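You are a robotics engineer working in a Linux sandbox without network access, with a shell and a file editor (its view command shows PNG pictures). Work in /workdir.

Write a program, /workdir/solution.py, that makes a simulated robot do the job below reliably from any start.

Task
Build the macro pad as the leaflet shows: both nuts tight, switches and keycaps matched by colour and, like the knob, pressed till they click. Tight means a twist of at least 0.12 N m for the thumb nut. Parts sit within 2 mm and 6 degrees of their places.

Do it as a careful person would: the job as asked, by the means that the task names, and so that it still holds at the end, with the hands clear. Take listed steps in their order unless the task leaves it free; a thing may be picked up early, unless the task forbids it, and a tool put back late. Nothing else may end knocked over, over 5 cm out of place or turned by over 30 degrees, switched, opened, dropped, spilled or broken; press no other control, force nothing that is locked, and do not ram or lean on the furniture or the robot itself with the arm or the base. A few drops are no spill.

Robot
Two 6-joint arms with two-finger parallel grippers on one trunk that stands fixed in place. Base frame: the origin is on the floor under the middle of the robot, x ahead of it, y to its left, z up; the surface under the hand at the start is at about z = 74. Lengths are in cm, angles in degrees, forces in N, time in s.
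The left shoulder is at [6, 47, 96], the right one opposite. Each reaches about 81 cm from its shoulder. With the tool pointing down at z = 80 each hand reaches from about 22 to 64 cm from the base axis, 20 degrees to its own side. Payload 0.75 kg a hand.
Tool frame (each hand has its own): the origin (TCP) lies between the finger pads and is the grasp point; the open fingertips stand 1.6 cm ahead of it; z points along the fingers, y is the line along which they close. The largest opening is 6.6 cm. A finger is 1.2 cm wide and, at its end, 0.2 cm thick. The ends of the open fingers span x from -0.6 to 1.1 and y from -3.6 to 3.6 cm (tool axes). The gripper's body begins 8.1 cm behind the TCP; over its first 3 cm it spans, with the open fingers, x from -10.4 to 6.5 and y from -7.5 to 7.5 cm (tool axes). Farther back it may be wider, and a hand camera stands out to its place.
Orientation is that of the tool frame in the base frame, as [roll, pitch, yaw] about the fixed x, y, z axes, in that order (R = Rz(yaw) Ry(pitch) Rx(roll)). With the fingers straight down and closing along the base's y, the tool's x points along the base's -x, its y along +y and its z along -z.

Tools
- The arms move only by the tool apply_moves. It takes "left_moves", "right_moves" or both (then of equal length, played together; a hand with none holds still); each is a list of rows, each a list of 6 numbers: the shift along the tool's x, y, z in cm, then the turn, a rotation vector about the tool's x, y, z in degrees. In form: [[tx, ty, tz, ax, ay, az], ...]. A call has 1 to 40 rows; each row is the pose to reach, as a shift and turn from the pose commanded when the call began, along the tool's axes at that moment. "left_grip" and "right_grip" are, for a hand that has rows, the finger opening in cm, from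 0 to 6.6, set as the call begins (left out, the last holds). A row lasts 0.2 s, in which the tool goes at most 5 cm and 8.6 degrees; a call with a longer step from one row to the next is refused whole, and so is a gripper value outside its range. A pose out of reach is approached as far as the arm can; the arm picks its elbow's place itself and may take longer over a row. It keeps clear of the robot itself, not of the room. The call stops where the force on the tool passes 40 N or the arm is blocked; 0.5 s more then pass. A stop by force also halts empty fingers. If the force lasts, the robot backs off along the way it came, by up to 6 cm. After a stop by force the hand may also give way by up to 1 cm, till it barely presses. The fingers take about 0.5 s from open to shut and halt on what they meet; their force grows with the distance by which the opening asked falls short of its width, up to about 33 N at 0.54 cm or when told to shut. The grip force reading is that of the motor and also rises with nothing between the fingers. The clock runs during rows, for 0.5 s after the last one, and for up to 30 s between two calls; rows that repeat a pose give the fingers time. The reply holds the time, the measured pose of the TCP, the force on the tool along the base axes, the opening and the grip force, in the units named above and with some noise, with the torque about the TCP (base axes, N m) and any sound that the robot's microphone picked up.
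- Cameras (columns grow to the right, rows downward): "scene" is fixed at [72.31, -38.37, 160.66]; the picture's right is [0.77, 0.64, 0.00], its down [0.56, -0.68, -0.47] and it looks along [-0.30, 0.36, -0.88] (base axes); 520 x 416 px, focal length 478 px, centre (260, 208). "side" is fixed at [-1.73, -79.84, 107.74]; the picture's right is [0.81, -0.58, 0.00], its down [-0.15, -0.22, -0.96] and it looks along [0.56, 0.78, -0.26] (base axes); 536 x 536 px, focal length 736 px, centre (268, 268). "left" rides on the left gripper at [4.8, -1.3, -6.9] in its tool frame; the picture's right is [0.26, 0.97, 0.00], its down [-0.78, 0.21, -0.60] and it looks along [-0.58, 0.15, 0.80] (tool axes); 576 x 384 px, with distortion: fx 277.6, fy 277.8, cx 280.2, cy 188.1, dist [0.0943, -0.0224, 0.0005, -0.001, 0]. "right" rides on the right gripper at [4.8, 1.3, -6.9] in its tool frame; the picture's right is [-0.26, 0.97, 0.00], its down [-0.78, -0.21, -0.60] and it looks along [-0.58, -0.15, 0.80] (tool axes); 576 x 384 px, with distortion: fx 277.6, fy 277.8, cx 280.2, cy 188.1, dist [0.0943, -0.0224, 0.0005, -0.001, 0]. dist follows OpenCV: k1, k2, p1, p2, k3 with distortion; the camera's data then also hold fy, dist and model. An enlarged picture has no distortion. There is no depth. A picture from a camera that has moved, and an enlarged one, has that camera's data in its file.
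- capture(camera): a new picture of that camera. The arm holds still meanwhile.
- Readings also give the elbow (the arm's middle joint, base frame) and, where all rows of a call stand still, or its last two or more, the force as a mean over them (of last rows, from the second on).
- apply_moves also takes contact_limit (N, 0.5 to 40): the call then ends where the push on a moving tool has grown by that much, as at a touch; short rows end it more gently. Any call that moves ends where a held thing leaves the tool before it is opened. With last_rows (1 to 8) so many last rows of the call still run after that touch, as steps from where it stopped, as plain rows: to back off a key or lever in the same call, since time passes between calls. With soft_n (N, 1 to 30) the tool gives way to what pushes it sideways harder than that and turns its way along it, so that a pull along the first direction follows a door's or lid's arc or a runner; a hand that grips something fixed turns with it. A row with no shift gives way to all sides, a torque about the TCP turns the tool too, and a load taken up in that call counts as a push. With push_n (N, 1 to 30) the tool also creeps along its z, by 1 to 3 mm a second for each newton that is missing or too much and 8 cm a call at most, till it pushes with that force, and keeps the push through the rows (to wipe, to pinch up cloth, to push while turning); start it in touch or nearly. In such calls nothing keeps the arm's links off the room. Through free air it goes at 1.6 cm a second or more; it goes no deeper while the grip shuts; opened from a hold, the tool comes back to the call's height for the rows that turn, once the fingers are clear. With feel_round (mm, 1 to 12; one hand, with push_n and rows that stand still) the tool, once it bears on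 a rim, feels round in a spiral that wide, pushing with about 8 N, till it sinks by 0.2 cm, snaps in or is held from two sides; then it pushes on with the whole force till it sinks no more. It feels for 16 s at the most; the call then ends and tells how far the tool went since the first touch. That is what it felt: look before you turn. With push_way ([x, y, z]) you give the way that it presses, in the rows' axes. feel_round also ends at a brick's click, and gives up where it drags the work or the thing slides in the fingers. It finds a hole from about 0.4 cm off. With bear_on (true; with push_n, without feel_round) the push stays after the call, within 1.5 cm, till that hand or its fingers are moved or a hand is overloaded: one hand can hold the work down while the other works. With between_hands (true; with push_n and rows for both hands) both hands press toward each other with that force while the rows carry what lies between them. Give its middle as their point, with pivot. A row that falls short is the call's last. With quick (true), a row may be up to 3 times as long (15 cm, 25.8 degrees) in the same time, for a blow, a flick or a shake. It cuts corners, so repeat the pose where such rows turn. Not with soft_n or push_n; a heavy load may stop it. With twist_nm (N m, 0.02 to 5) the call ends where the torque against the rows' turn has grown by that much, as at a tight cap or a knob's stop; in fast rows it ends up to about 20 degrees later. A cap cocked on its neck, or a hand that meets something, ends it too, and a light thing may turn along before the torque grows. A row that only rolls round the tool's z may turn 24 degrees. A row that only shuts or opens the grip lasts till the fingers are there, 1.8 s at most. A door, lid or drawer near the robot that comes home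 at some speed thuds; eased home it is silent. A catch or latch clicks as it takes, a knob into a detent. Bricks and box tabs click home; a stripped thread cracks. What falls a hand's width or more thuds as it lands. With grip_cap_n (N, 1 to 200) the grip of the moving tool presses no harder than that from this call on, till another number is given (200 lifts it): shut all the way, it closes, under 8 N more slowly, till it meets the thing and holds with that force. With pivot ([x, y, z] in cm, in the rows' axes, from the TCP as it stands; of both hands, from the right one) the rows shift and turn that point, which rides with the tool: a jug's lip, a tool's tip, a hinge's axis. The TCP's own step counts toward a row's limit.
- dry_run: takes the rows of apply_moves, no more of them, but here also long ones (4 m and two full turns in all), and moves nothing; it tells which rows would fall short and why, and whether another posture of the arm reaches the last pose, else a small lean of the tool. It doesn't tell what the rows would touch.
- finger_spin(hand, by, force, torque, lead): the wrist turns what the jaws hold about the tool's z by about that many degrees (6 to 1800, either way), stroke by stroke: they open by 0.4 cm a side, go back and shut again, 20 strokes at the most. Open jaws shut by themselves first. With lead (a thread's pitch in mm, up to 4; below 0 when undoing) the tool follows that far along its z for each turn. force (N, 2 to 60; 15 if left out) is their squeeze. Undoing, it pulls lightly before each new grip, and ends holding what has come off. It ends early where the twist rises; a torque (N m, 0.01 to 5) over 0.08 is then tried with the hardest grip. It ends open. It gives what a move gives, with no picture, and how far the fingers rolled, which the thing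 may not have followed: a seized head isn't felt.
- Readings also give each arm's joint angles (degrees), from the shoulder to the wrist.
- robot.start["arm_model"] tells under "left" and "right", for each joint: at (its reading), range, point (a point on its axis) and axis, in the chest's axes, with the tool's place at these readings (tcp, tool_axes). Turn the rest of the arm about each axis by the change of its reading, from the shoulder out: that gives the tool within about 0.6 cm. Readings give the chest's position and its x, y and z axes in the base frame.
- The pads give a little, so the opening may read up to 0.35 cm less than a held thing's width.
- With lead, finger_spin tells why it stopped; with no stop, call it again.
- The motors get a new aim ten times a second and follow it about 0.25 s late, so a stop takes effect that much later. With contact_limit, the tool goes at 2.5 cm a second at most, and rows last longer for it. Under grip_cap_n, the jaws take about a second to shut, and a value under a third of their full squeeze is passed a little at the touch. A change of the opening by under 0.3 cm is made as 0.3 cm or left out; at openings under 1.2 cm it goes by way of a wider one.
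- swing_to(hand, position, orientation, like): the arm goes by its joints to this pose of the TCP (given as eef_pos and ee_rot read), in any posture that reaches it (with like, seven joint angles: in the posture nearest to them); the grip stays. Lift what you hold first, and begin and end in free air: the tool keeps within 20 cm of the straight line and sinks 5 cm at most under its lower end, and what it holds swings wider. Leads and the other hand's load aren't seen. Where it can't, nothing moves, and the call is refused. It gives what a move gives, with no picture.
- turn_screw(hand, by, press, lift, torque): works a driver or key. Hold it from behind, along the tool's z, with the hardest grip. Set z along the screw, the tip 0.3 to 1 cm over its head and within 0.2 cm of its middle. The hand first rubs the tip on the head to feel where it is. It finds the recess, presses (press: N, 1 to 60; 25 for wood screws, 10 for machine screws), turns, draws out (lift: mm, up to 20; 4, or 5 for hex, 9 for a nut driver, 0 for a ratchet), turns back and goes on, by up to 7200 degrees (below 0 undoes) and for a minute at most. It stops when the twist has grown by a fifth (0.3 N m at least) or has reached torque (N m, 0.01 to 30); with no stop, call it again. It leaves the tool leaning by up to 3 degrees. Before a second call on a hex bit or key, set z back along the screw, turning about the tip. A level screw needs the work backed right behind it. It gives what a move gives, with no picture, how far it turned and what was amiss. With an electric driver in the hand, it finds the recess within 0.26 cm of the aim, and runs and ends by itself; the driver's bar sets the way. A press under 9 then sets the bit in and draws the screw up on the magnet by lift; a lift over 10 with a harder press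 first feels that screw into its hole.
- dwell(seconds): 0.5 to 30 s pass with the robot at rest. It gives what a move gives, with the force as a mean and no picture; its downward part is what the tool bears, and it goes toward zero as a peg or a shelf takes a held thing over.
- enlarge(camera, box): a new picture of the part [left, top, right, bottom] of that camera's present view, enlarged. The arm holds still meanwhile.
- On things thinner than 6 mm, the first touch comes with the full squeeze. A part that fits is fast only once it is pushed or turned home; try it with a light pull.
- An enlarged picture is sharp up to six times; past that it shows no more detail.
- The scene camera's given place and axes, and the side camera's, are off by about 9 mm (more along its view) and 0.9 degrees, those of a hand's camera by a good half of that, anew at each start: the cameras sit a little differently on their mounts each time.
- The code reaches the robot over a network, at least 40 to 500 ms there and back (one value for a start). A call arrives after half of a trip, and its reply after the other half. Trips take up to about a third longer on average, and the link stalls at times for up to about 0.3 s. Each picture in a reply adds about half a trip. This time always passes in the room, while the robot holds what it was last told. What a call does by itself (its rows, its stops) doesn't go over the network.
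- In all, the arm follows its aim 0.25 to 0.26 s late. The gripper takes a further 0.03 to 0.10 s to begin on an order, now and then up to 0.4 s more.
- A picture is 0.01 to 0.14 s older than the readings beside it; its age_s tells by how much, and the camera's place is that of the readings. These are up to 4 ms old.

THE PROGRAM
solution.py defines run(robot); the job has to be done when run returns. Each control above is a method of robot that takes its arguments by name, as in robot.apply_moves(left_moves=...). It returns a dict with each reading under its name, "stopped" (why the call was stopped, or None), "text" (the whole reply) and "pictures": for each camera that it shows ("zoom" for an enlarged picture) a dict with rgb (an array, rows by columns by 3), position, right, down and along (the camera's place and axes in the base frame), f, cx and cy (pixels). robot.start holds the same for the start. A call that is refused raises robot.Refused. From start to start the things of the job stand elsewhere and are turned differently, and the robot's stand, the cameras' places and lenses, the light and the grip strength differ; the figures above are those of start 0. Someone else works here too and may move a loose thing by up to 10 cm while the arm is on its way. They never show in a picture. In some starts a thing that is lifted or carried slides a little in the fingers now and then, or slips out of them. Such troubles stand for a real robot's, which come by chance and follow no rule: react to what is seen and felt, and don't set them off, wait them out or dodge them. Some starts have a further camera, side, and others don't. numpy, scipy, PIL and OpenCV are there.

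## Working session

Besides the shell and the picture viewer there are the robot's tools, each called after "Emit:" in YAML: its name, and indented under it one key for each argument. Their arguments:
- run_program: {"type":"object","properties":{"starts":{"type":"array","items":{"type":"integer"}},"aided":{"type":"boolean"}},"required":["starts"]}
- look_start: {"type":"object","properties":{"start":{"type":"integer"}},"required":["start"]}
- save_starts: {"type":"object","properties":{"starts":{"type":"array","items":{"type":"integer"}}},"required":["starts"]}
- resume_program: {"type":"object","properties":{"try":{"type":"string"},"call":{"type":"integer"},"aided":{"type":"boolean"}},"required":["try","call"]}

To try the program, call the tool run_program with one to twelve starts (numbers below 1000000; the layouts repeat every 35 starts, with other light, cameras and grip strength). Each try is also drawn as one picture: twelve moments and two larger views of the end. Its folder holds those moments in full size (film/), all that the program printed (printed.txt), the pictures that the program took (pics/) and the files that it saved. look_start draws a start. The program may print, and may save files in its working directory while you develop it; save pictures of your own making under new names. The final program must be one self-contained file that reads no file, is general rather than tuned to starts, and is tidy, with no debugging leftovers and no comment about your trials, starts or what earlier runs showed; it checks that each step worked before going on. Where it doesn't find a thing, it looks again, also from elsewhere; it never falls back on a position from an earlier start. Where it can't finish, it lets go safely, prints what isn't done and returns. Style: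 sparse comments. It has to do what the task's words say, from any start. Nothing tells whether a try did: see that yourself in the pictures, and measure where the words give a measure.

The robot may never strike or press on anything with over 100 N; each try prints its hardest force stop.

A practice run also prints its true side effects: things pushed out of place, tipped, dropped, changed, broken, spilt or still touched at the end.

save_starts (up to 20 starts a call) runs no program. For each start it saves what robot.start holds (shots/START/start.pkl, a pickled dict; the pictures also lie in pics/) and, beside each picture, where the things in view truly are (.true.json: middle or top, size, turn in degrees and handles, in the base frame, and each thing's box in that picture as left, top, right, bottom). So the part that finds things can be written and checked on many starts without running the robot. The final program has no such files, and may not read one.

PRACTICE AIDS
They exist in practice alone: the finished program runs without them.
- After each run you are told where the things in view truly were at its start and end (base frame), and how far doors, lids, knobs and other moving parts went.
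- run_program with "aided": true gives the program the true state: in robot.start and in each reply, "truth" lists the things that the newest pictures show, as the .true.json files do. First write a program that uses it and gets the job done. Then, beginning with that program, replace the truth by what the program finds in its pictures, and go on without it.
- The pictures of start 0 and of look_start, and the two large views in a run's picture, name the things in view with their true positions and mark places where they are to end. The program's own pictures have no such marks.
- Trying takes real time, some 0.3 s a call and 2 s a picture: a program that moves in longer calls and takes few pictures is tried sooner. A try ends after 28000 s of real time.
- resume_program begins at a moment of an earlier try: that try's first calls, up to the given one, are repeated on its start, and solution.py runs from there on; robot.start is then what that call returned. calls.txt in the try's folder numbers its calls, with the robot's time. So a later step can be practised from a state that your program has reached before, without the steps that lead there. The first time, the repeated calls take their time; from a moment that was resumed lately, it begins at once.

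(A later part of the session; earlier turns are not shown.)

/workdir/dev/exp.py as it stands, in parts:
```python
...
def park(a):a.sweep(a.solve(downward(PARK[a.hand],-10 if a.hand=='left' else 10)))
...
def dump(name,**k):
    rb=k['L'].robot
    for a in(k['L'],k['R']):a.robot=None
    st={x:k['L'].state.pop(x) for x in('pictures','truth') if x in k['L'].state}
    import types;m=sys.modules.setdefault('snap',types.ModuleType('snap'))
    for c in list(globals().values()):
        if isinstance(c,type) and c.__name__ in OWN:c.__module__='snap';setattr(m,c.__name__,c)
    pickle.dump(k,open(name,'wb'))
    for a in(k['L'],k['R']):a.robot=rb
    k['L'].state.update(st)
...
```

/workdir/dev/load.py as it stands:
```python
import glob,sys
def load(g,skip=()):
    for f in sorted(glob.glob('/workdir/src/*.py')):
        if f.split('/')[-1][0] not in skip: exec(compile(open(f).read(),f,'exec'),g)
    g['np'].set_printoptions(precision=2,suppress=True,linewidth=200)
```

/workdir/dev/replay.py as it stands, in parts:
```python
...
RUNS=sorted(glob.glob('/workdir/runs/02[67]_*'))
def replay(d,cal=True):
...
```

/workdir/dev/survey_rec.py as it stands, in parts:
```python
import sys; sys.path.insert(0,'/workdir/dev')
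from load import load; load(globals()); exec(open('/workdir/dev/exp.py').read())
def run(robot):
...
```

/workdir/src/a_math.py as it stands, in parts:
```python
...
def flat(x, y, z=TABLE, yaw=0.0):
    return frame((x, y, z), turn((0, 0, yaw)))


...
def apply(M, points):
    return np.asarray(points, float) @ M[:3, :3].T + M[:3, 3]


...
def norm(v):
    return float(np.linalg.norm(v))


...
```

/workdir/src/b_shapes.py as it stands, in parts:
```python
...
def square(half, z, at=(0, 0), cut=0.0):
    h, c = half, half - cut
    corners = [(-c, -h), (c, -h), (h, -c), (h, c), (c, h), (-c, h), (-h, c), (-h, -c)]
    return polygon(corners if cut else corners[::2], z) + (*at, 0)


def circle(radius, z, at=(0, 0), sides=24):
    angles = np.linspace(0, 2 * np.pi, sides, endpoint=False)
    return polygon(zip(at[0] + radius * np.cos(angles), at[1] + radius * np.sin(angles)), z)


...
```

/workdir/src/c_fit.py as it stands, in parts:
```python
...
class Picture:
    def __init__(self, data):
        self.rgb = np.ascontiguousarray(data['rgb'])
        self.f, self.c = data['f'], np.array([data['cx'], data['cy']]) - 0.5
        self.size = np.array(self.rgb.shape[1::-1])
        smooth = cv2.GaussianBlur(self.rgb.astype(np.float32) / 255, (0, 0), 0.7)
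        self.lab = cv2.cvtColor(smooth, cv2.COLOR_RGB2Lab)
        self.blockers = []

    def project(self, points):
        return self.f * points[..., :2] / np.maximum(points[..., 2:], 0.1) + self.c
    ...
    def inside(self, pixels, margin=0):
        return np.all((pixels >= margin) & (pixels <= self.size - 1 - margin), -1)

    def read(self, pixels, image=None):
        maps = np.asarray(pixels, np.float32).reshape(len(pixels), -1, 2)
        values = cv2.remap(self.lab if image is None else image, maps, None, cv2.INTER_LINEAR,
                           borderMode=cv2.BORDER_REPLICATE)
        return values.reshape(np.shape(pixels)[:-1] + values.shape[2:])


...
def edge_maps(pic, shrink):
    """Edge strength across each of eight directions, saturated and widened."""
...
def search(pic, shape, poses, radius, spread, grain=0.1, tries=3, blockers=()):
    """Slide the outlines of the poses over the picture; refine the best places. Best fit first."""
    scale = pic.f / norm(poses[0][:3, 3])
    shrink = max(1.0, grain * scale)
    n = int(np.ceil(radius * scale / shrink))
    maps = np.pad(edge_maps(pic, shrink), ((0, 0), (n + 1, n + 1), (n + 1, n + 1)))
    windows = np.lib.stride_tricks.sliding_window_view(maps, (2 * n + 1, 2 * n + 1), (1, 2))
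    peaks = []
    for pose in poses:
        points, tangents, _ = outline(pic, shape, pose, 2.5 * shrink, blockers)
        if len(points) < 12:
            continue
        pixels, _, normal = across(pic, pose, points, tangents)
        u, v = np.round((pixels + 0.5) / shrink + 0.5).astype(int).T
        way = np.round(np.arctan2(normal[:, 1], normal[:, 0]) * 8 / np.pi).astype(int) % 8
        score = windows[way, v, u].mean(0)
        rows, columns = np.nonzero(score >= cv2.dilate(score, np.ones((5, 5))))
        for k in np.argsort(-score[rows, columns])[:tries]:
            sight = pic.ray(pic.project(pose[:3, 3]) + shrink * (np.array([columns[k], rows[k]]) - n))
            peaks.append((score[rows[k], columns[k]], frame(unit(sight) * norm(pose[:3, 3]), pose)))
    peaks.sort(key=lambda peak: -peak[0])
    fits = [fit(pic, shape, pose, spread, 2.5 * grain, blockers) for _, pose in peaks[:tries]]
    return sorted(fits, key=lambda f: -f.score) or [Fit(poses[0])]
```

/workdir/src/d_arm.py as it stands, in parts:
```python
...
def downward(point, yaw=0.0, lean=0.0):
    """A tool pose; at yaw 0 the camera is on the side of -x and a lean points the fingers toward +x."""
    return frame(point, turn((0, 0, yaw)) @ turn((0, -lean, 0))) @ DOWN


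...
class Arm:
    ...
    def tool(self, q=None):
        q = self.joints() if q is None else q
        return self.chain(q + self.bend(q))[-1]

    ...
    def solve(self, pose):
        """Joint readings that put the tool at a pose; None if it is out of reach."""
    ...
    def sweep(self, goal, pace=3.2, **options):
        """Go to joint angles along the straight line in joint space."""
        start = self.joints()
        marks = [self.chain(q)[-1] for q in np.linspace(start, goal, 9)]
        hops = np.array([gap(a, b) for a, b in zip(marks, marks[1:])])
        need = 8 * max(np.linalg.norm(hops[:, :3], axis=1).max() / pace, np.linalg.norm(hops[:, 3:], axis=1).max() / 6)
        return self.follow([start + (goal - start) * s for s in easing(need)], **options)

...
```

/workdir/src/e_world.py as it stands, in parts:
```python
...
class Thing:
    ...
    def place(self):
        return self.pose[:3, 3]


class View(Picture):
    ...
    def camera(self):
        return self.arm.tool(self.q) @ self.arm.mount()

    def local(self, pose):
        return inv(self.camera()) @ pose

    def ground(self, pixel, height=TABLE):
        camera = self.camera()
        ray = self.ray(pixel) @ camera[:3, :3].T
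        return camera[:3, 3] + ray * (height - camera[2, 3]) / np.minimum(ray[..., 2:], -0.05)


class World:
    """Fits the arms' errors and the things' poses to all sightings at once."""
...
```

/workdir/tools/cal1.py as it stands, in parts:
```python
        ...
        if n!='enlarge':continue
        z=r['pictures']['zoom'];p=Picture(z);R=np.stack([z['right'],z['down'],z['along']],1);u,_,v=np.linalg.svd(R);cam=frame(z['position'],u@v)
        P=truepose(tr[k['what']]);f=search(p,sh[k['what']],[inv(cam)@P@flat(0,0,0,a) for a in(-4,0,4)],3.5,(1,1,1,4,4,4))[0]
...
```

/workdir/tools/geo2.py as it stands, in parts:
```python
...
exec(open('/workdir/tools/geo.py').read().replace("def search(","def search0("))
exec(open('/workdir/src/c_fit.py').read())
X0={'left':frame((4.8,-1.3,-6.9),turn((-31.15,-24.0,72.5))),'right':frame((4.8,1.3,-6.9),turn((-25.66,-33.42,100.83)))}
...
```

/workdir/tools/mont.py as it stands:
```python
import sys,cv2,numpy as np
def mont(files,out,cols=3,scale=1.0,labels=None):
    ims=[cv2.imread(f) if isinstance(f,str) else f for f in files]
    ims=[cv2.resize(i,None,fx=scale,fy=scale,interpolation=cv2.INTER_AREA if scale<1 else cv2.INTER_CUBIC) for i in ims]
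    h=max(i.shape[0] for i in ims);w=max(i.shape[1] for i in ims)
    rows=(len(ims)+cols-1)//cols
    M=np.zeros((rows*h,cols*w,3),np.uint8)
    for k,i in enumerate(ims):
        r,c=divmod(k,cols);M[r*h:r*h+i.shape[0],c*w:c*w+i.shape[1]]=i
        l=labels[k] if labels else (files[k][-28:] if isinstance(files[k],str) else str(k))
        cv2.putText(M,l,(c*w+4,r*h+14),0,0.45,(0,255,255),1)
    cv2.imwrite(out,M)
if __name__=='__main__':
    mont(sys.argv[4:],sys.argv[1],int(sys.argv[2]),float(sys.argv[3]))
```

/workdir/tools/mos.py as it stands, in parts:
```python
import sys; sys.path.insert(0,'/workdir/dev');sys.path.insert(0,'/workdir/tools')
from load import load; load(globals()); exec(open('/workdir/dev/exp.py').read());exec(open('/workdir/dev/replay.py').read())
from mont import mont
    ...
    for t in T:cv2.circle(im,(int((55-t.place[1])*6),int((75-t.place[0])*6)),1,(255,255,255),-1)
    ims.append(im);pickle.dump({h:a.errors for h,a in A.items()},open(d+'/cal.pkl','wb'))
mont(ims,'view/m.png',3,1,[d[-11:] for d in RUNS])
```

View /workdir/view/m.png

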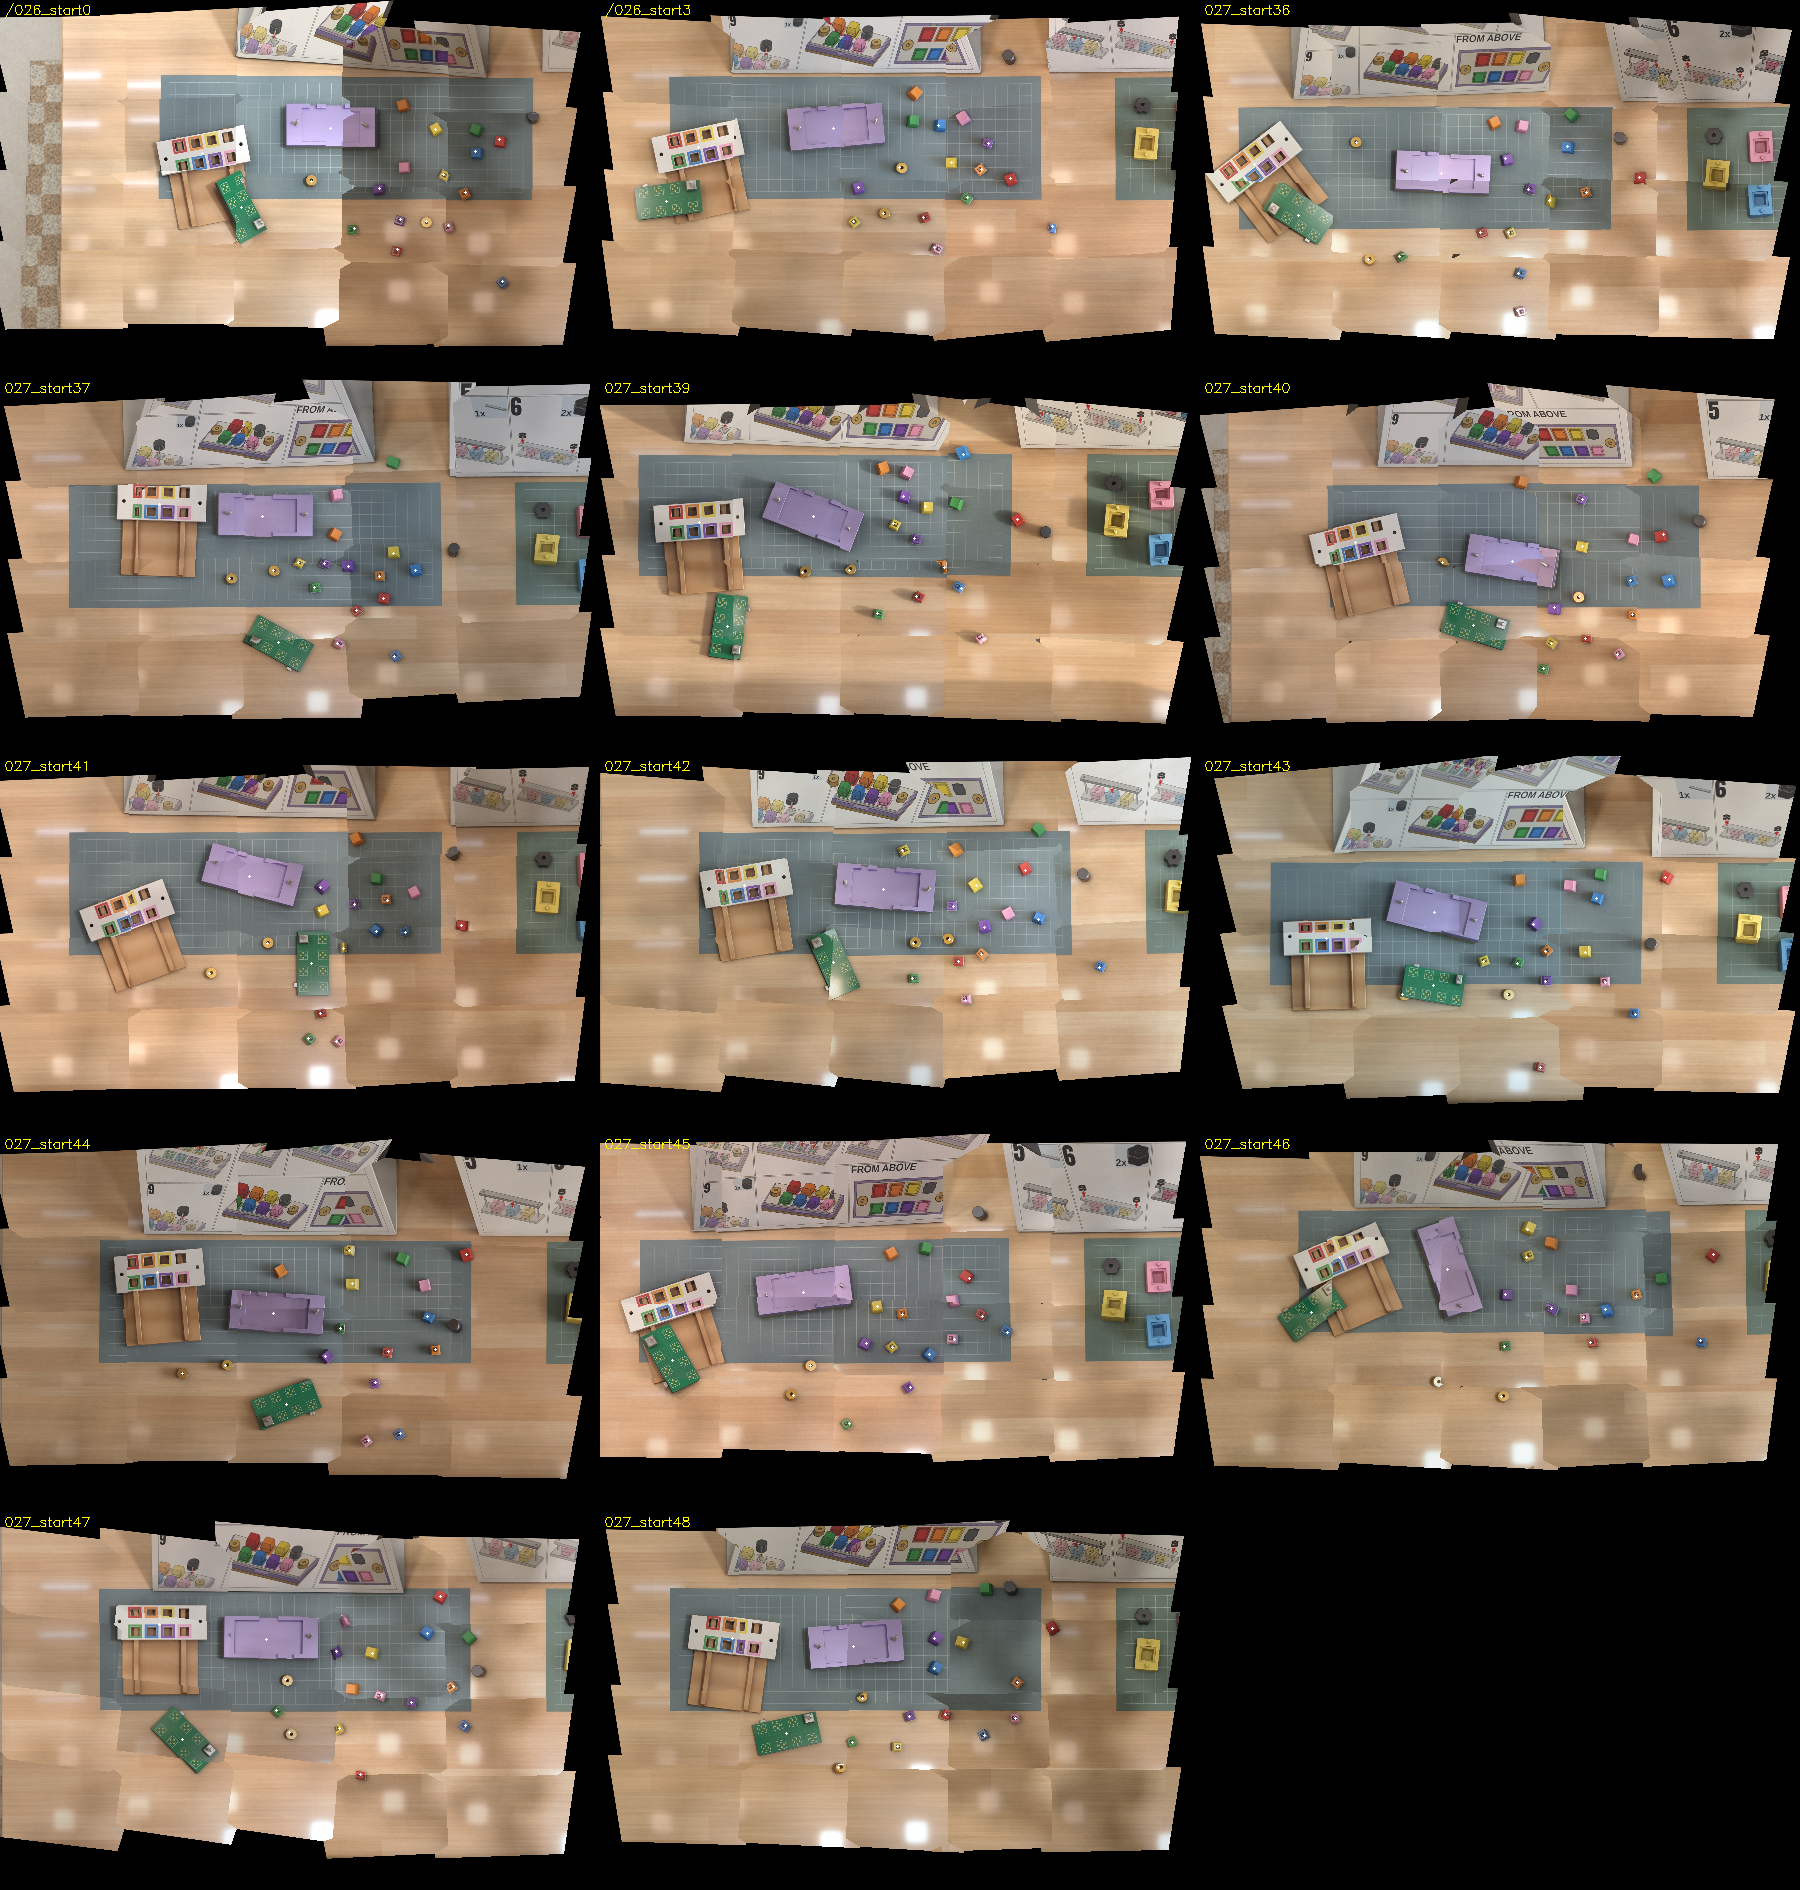

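```bash
cd /workdir; cat > solution.py <<'E'
import sys; sys.path.insert(0,'/workdir/dev')
from load import load; load(globals()); exec(open('/workdir/dev/exp.py').read())
import json
def run(robot):
    state=dict(robot.start);L,R=Arm(robot,state,'left'),Arm(robot,state,'right');w=World([L,R]);out=[]
    park(L)
    for yaw in (-36,54,-126):
        R.sweep(R.solve(downward((38,-22,88),yaw)))
        c=robot.start['pictures']['side'];M=np.array([c['right'],c['down'],c['along']])
        p=M@(np.array([38,-22,98])-c['position']);u=c['f']*p[:2]/p[2]+(c['cx'],c['cy'])
        z=robot.enlarge(camera='side',box=[int(x) for x in np.r_[u-170,u+170]])['pictures']['zoom']
        im=z['rgb'][...,::-1].copy();M=np.array([z['right'],z['down'],z['along']]);T=R.tool()
        def P(t):
            p=M@(apply(T,t)-z['position']);return tuple(int(v) for v in z['f']*p[:2]/p[2]+(z['cx'],z['cy']))
        for x in range(-12,13,4):
            for zz in range(-20,1,4):cv2.circle(im,P((x,0,zz) if yaw==-36 else (0,x,zz)),2,(0,0,255) if x else (0,255,0),-1)
        cv2.putText(im,'+',P((12,0,1) if yaw==-36 else (0,12,1)),0,.7,(0,0,255),2)
        out.append(cv2.convertScaleAbs(im,alpha=1.7))
    cv2.imwrite('/workdir/view/m.png',np.hstack(out))
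E
```

```text
(no output)
```

Emit:
run_program:
  starts: [0]
  aided: true

```text
start 0: the program ran to its end; ended at 18 s after 7 calls; force stops 0; side effects: none; picture: runs/028_start0/film.png
truly, at the start (base frame, cm): macro pad case middle [53.7, -0.1, 75.6], turned -90.0 degrees; circuit board middle [40.5, 14.5, 76.4], turned -151.0 degrees; switch plate middle [49.5, 21.2, 75.5], turned -79.0 degrees; thumb nut middle [38.1, -16.1, 74.5], turned 19.0 degrees; thumb nut middle [44.8, 3.1, 74.5], turned -123.0 degrees; pad switch middle [36.9, -4.0, 74.8], turned 94.0 degrees; pad switch middle [33.4, -11.2, 74.8], turned -12.0 degrees; pad switch middle [37.4, -19.8, 74.8], turned 108.0 degrees; pad switch middle [28.1, -28.8, 74.8], turned 131.0 degrees; pad switch middle [46.0, -18.9, 74.8], turned -119.0 degrees; pad switch middle [38.4, -11.8, 74.8], turned -106.0 degrees; pad switch middle [42.9, -22.5, 74.8], turned -66.0 degrees; pad keycap middle [43.6, -8.2, 74.6], turned -169.0 degrees; pad keycap middle [53.5, -17.5, 74.6], turned -151.0 degrees; pad keycap middle [49.8, -24.3, 74.6], turned -92.0 degrees; pad keycap middle [51.7, -28.2, 74.6], turned -98.0 degrees
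truly, at the end (base frame, cm): macro pad case middle [53.7, -0.1, 75.6], turned -90.0 degrees; circuit board middle [40.5, 14.5, 76.4], turned -151.0 degrees; switch plate middle [49.5, 21.2, 75.5], turned -79.0 degrees; thumb nut middle [38.1, -16.1, 74.5], turned 19.0 degrees; thumb nut middle [44.8, 3.1, 74.5], turned -123.0 degrees; pad switch middle [36.9, -4.0, 74.8], turned 94.0 degrees; pad switch middle [33.4, -11.2, 74.8], turned -12.0 degrees; pad switch middle [37.4, -19.8, 74.8], turned 108.0 degrees; pad switch middle [28.1, -28.8, 74.8], turned 131.0 degrees; pad switch middle [46.0, -18.9, 74.8], turned -119.0 degrees; pad switch middle [38.4, -11.8, 74.8], turned -106.0 degrees; pad switch middle [42.9, -22.5, 74.8], turned -66.0 degrees; pad keycap middle [43.6, -8.2, 74.6], turned -169.0 degrees; pad keycap middle [53.5, -17.5, 74.6], turned -151.0 degrees; pad keycap middle [49.8, -24.3, 74.6], turned -92.0 degrees; pad keycap middle [51.7, -28.2, 74.6], turned -98.0 degrees
```

View /workdir/view/m.png

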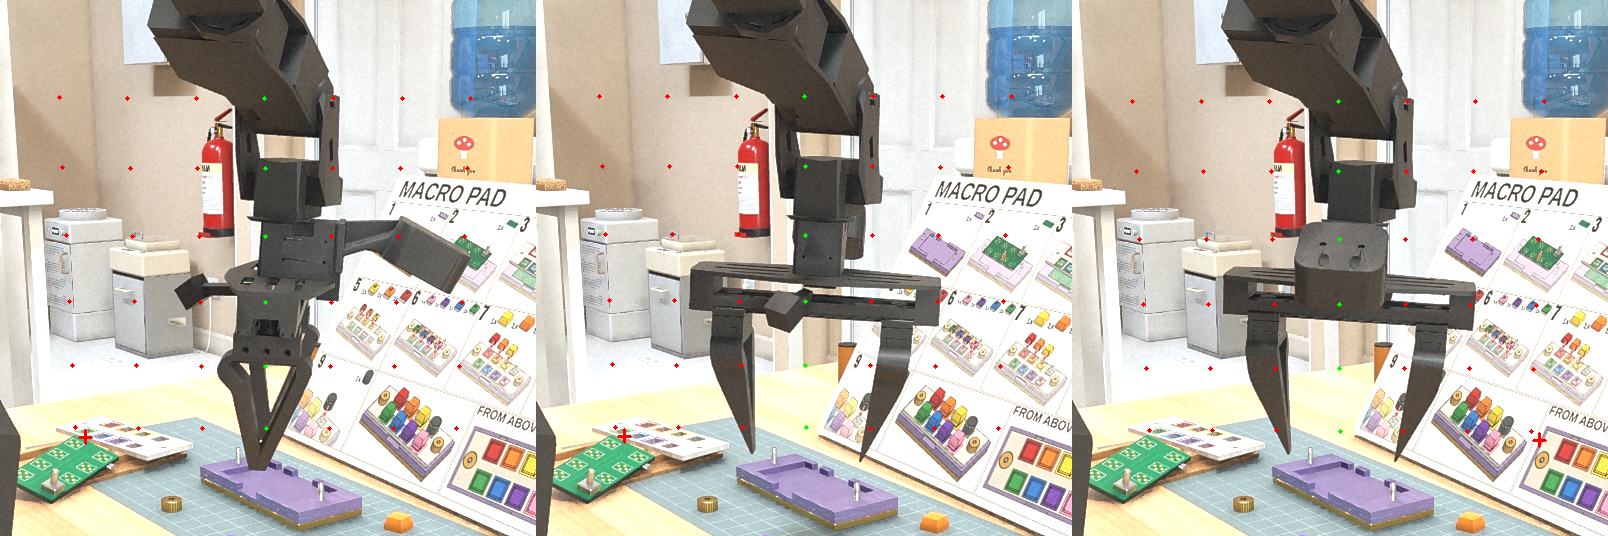

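```bash
cd /workdir
python - <<'E'
import re
s=open('/workdir/src/c_fit.py').read()
s=s.replace("""        self.blockers = []

    def project""","""        self.blockers, self.maps = [], {}

    def project""")
s=s.replace("""    shrink = max(1.0, grain * scale)
    n = int(np.ceil(radius * scale / shrink))
    maps = np.pad(edge_maps(pic, shrink), ((0, 0), (n + 1, n + 1), (n + 1, n + 1)))
""","""    shrink = max(1.0, round(2 * grain * scale) / 2)
    n = int(np.ceil(radius * scale / shrink))
    if shrink not in pic.maps:
        pic.maps[shrink] = edge_maps(pic, shrink)
    maps = np.pad(pic.maps[shrink], ((0, 0), (n + 1, n + 1), (n + 1, n + 1)))
""")
open('/workdir/src/c_fit.py','w').write(s)
E
cat > tools/det1.py <<'E'
import sys,time; sys.path.insert(0,'/workdir/dev');sys.path.insert(0,'/workdir/tools')
from load import load; load(globals()); exec(open('/workdir/dev/exp.py').read());exec(open('/workdir/dev/replay.py').read())
from mont import mont
def blobs(view):
    scale = view.f / norm(view.ground(view.c) - view.camera()[:3, 3])
    shrink = scale / 8
    lab = cv2.resize(view.lab, None, fx=1 / shrink, fy=1 / shrink, interpolation=cv2.INTER_AREA)
    coded = np.clip(lab * (2, 1.5, 1.5) + (0, 128, 128), 0, 255).astype(np.uint8)
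    odd = np.linalg.norm((coded - cv2.medianBlur(coded, 37).astype(np.float32)) / (2.5, 1.5, 1.5), axis=2)
    odd = cv2.GaussianBlur(np.minimum(odd, 25), (0, 0), 4)
    rows, columns = np.nonzero((odd >= cv2.dilate(odd, np.ones((9, 9)))) & (odd > 4))
    return (np.c_[columns, rows] + 0.5) * shrink - 0.5, odd[rows,columns]
SM=('switch','cap','nut','knob')
def ident(v,p):
    out={}
    for k in SM:
        P=[v.local(flat(p[0],p[1],TABLE,a)) for a in ((0,) if k in ROUND else range(0,90,15))]
        out[k]=search(v,SHAPES[k],P,0.6,(.5,.5,.15,1,1,10),0.06,tries=2,)[0]
    return out
def ring(v,pose,pts):
    return v.read(v.project(apply(pose,pts))[None])[0]
SPOTS={'switch':(np.r_[square(.47,1.15,cut=.47)[::2],square(.45,1.15)],square(.22,1.15)),'cap':(np.r_[square(.5,1.15),circle(.5,1.15,sides=4)],square(.15,1.15)),
 'nut':(circle(.6,1,sides=8),square(.08,1)),'knob':(circle(.6,1.68,sides=8),square(.15,1.68))}
if __name__=='__main__':
  rows=[]
  for d in RUNS[int(sys.argv[1])::2]:
    w,A,V,T=replay(d,False)
    for h,e in pickle.load(open(d+'/cal.pkl','rb')).items():A[h].errors=e
    t0=time.time()
    for i,v in enumerate(V):
        if v.tag[0]!='survey':continue
        for u,s in zip(*blobs(v)):
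            if not v.inside(u,14):continue
            p=v.ground(u,TABLE+0.7)
            if any(np.all(np.abs(apply(inv(t.pose),p)[:2])<h) for t,h in zip(T,((7.8,3.3),(5.3,2.6),(7.4,2.9)))):continue
            o=ident(v,p);near=min(T[3:],key=lambda t:norm(t.place[:2]-p[:2]))
            r=dict(run=d[-11:],view=i,hand=v.arm.hand,p=p,s=s,true=near.kind if norm(near.place[:2]-p[:2])<1.6 else None,tp=near.place,crop=cv2.getRectSubPix(v.rgb,(72,72),tuple(u))[...,::-1])
            for k in SM:r[k]=dict(score=o[k].score,n=o[k].count,pose=v.camera()@o[k].pose,a=ring(v,o[k].pose,SPOTS[k][0]),b=ring(v,o[k].pose,SPOTS[k][1]),out=ring(v,o[k].pose,circle(2.0,0)))
            rows.append(r)
    print(d,len(rows),round(time.time()-t0,1))
  pickle.dump(rows,open(f'/tmp/rows{sys.argv[1]}.pkl','wb'))
E
export OMP_NUM_THREADS=1 OPENBLAS_NUM_THREADS=1; (python tools/det1.py 0 & python tools/det1.py 1; wait)
```

```text
/workdir/runs/026_start3 182 7.2
/workdir/runs/027_start37 384 7.6
/workdir/runs/027_start40 583 8.7
/workdir/runs/027_start42 743 6.8
/workdir/runs/027_start44 917 6.8
/workdir/runs/027_start46 1091 6.9
/workdir/runs/027_start48 1263 6.9
/workdir/runs/026_start0 187 6.7
/workdir/runs/027_start36 427 8.5
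/workdir/runs/027_start39 617 7.7
/workdir/runs/027_start41 808 8.1
/workdir/runs/027_start43 1035 10.1
/workdir/runs/027_start45 1290 10.8
/workdir/runs/027_start47 1453 6.8
```

```bash
cd /workdir; cat > tools/det2.py <<'E'
import pickle,numpy as np,cv2,sys
np.set_printoptions(precision=2,suppress=True,linewidth=200)
rows=pickle.load(open('/tmp/rows0.pkl','rb'))+pickle.load(open('/tmp/rows1.pkl','rb'))
SM=('switch','cap','nut','knob')
for k in SM[:3]:
    R=[r for r in rows if r['true']==k];print(k,len(R),'s',np.percentile([r['s'] for r in R],[0,5,50]))
    for j in SM:print('   ',j,np.percentile([r[j]['score'] for r in R],[0,2,10,50,90,100]))
R=[r for r in rows if r['true'] is None];print('none',len(R))
for j in SM:print('   ',j,np.percentile([r[j]['score'] for r in R],[10,50,80,90,95,100]))
for r in rows:r['k']=max(SM,key=lambda k:r[k]['score']);r['sc']=r[r['k']]['score']
def sheet(R,name,cols=24):
    ims=[]
    for r in R:
        im=r['crop'].copy();cv2.putText(im,f"{r['k'][:2]}{r['sc']*100:.0f}",(1,11),0,.4,(0,255,255),1);ims.append(im)
    ims+=[ims[0]*0]*(-len(ims)%cols);cv2.imwrite(name,np.vstack([np.hstack(ims[i:i+cols]) for i in range(0,len(ims),cols)]))
A=sorted([r for r in rows if r['true']],key=lambda r:r[r['true']]['score'])[:48]
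B=sorted(R,key=lambda r:-r['sc'])[:288]
sheet(A+B,'view/m.png')
E
python tools/det2.py
```

```text
switch 131 s [16.78 20.34 22.65]
    switch [0.61 0.63 0.66 0.71 0.79 0.82]
    cap [0.35 0.38 0.43 0.49 0.58 0.69]
    nut [0.36 0.37 0.41 0.45 0.5  0.55]
    knob [0.27 0.29 0.31 0.37 0.44 0.53]
cap 85 s [20.78 23.25 24.48]
    switch [0.27 0.32 0.34 0.4  0.45 0.5 ]
    cap [0.51 0.63 0.72 0.8  0.85 0.89]
    nut [0.28 0.29 0.31 0.35 0.39 0.47]
    knob [0.27 0.27 0.31 0.38 0.43 0.49]
nut 33 s [16.59 18.15 23.23]
    switch [0.26 0.28 0.33 0.37 0.41 0.45]
    cap [0.25 0.27 0.3  0.35 0.41 0.45]
    nut [0.73 0.74 0.77 0.81 0.84 0.84]
    knob [0.43 0.44 0.47 0.51 0.57 0.63]
none 2467
    switch [0.07 0.29 0.4  0.44 0.46 0.67]
    cap [0.07 0.31 0.45 0.51 0.55 0.88]
    nut [0.08 0.26 0.41 0.46 0.49 0.71]
    knob [0.07 0.26 0.41 0.47 0.5  0.79]
```

View /workdir/view/m.png

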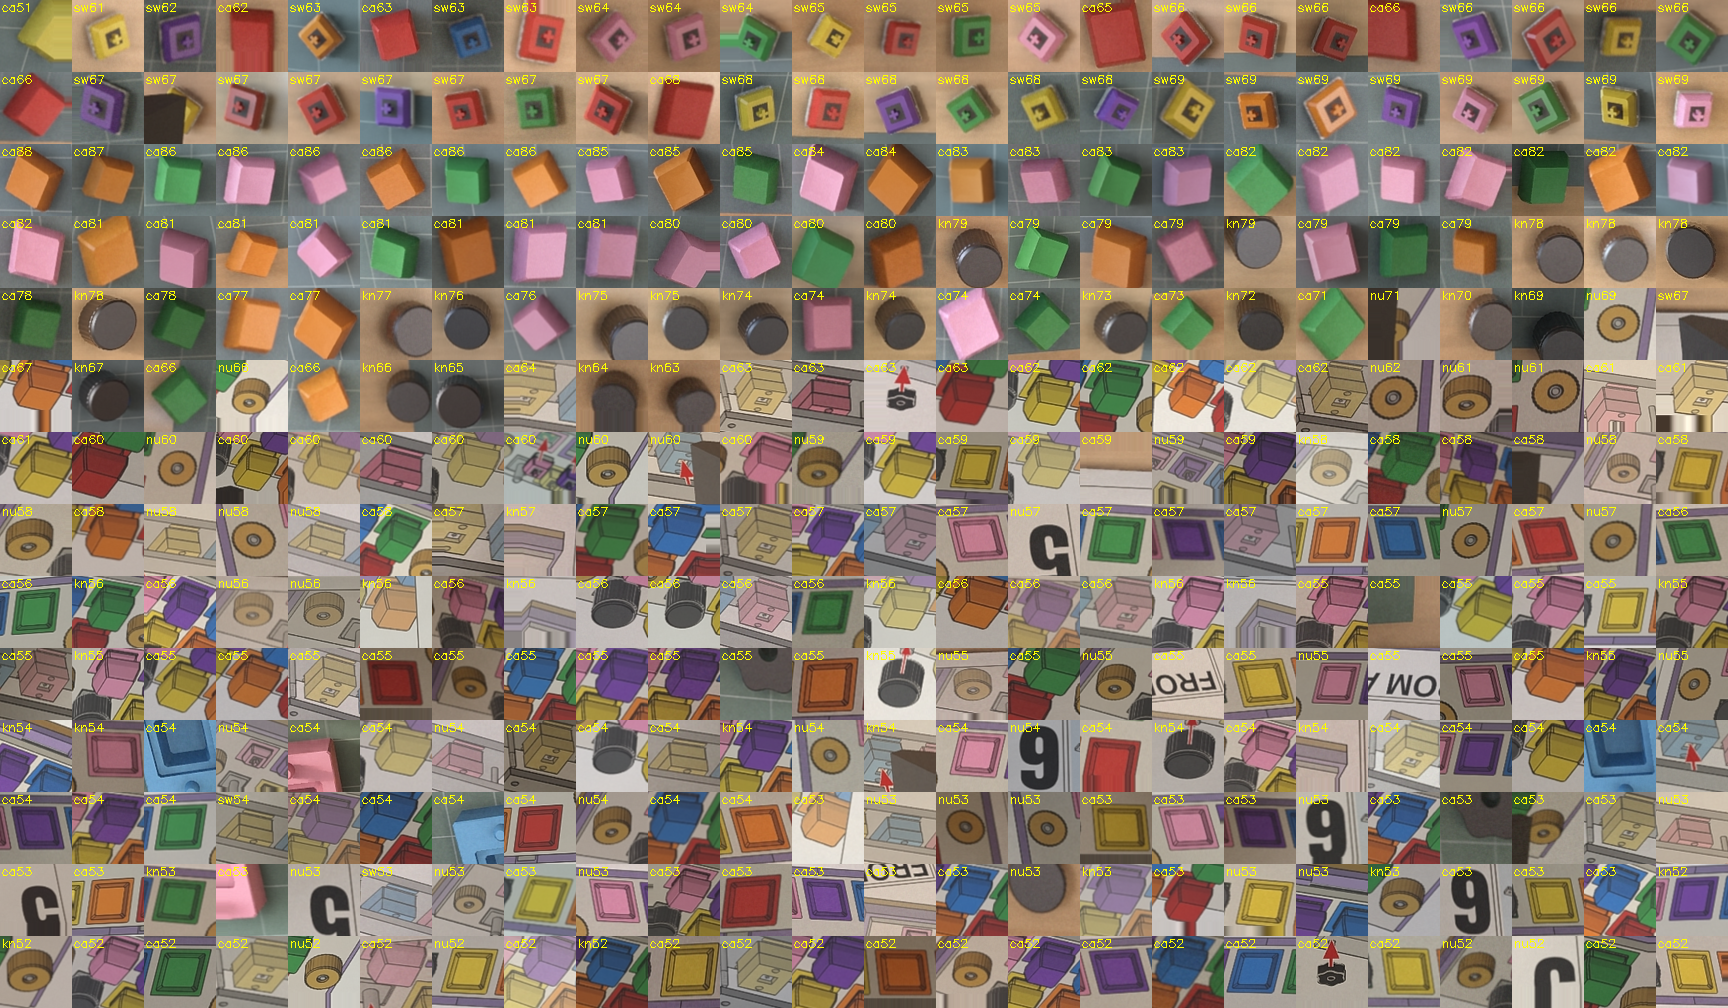

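```bash
cd /workdir; cat > tools/col1.py <<'E'
import sys,time; sys.path.insert(0,'/workdir/dev');sys.path.insert(0,'/workdir/tools')
from load import load; load(globals()); exec(open('/workdir/dev/exp.py').read());exec(open('/workdir/dev/replay.py').read())
FOOT=dict(zip(RUNS,(64,63,59,60.5,63,60,64.5,64,60,59,59.5,63,62,64.5)))
YC=dict(zip(RUNS,(-5,12,18,13,18,5,14,9,11,10,18,8,9,13)))
def tone(rgb):
    l=np.log(rgb.astype(np.float32)+8);return np.stack([l.mean(-1),l[...,0]-l[...,1],l[...,2]-l[...,1]],-1)
W,H=420,420;canvas=np.full((H*2,W*4,3),255,np.uint8)
def plot(i,t,c,s=260,r=1):
    for x in np.atleast_2d(t):cv2.circle(canvas,(int(W*(i%4)+W*.4+x[1]*s),int(H*(i//4)+H*.45-x[2]*s)),r,c,-1)
rows=pickle.load(open('/tmp/rows0.pkl','rb'))+pickle.load(open('/tmp/rows1.pkl','rb'))
rng=np.random.default_rng(0)
for d in RUNS:
    w,A,V,T=replay(d,False)
    for h,e in pickle.load(open(d+'/cal.pkl','rb')).items():A[h].errors=e
    for h in A:
        S=[v for v in V if v.tag[0]=='survey' and v.arm.hand==h]
        def samp(x0,x1,y0,y1,n=60):
            P=np.c_[rng.uniform(x0,x1,n),rng.uniform(y0,y1,n),np.full(n,74)];o=[np.zeros((0,3))]
            for v in S:
                u=v.project(apply(inv(v.camera()),P));u=u[v.inside(u,2)]
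                if len(u):o.append(tone(v.read(u[None],cv2.blur(v.rgb,(5,5)))[0]))
            return np.vstack(o)
        wood=samp(18,36,-38,40,100);mat=samp(43,57,YC[d]-27,YC[d]+18,100);paper=samp(FOOT[d]+1.2,FOOT[d]+3,YC[d]-16,YC[d]+16)
        m=np.median(wood,0);print(d[-7:],h[0],'wood',m,'mat',np.median(mat,0)-m,'paper',np.median(paper,0)-m if len(paper) else None)
        for k,(x,c) in enumerate(((wood,(0,120,255)),(mat,(150,120,0)),(paper,(0,0,0)))):
            plot(0,x,c);plot(1,x-m+(0,.25,-.2),c)
            plot(2,np.c_[x[:,0],(x-m)[:,1]+.25,(x-m)[:,0]],c)
        for r in rows:
            k=max(('switch','cap','nut','knob'),key=lambda k:r[k]['score'])
            if r['run']==d[-11:] and r['hand']==h and r[k]['score']>0.62 and r[k]['pose'][0,3]<FOOT[d]:
                lab=np.median(r[k]['a'],0);rgb=cv2.cvtColor(np.float32([[lab]]),cv2.COLOR_Lab2RGB)[0,0]*255;c=tuple(int(x) for x in rgb[::-1])
                i=4 if k=='switch' else 5 if k=='cap' else 3
                plot(i,tone(rgb),c,150,3)
                if i>3:plot(i+2,tone(rgb)-m+(0,.25,-.2),c,150,3)
cv2.imwrite('view/m.png',canvas)
E
python tools/col1.py
```

```text
_start0 l wood [ 5.25  0.16 -0.21] mat [-0.17 -0.25  0.24] paper [ 0.18 -0.14  0.17]
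_start0 r wood [ 4.89  0.23 -0.27] mat [-0.31 -0.26  0.23] paper [-0.31 -0.1   0.19]
_start3 l wood [ 5.09  0.19 -0.23] mat [-0.2  -0.27  0.25] paper [ 0.08 -0.18  0.22]
_start3 r wood [ 5.1   0.21 -0.22] mat [-0.28 -0.25  0.22] paper [-0.23  0.06  0.39]
start36 l wood [ 5.24  0.16 -0.19] mat [-0.28 -0.23  0.18] paper [-0.17 -0.11  0.13]
start36 r wood [ 5.14  0.19 -0.22] mat [-0.26 -0.24  0.2 ] paper None
start37 l wood [ 5.04  0.18 -0.19] mat [-0.16 -0.21  0.22] paper [-0.03 -0.14  0.18]
start37 r wood [ 4.91  0.16 -0.2 ] mat [-0.22 -0.28  0.25] paper [ 0.06 -0.07  0.33]
start39 l wood [ 5.14  0.19 -0.22] mat [-0.25 -0.25  0.23] paper [ 0.13 -0.14  0.18]
start39 r wood [ 5.14  0.21 -0.27] mat [-0.32 -0.26  0.24] paper None
start40 l wood [ 5.05  0.17 -0.2 ] mat [-0.2  -0.25  0.23] paper [ 0.16 -0.15  0.2 ]
start40 r wood [ 5.06  0.23 -0.27] mat [-0.17 -0.27  0.25] paper [-0.22 -0.16  0.21]
start41 l wood [ 5.15  0.2  -0.22] mat [-0.27 -0.24  0.21] paper [ 0.   -0.13  0.16]
start41 r wood [ 4.97  0.23 -0.27] mat [-0.44 -0.24  0.21] paper [-0.37  0.09  0.4 ]
start42 l wood [ 5.06  0.17 -0.22] mat [-0.22 -0.25  0.23] paper [ 0.08 -0.16  0.19]
start42 r wood [ 5.18  0.17 -0.2 ] mat [-0.25 -0.24  0.19] paper [-0.49 -0.22  0.44]
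start43 l wood [ 5.09  0.09 -0.18] mat [-0.2  -0.26  0.23] paper [-0.18 -0.12  0.18]
start43 r wood [ 5.13  0.18 -0.24] mat [-0.24 -0.28  0.24] paper [-0.05  0.11  0.31]
start44 l wood [ 4.91  0.19 -0.23] mat [-0.11 -0.22  0.24] paper [-0.11 -0.13  0.2 ]
start44 r wood [ 4.86  0.24 -0.27] mat [-0.16 -0.27  0.26] paper [-0.19  0.08  0.4 ]
start45 l wood [ 5.16  0.22 -0.21] mat [-0.31 -0.25  0.22] paper [-0.02 -0.14  0.18]
start45 r wood [ 5.14  0.17 -0.21] mat [-0.31 -0.24  0.21] paper [-0.94 -0.06  0.18]
start46 l wood [ 5.04  0.18 -0.25] mat [-0.28 -0.24  0.23] paper [-0.04 -0.15  0.18]
start46 r wood [ 5.01  0.17 -0.23] mat [-0.23 -0.25  0.22] paper [-0.28 -0.05  0.38]
start47 l wood [ 5.17  0.19 -0.2 ] mat [-0.36 -0.24  0.21] paper [-0.13 -0.13  0.16]
start47 r wood [ 5.15  0.18 -0.21] mat [-0.31 -0.24  0.2 ] paper [-0.56  0.06  0.37]
start48 l wood [ 5.11  0.17 -0.22] mat [-0.28 -0.23  0.21] paper [-0.17 -0.12  0.15]
start48 r wood [ 4.92  0.19 -0.27] mat [-0.36 -0.27  0.23] paper [-0.25 -0.1   0.2 ]
```

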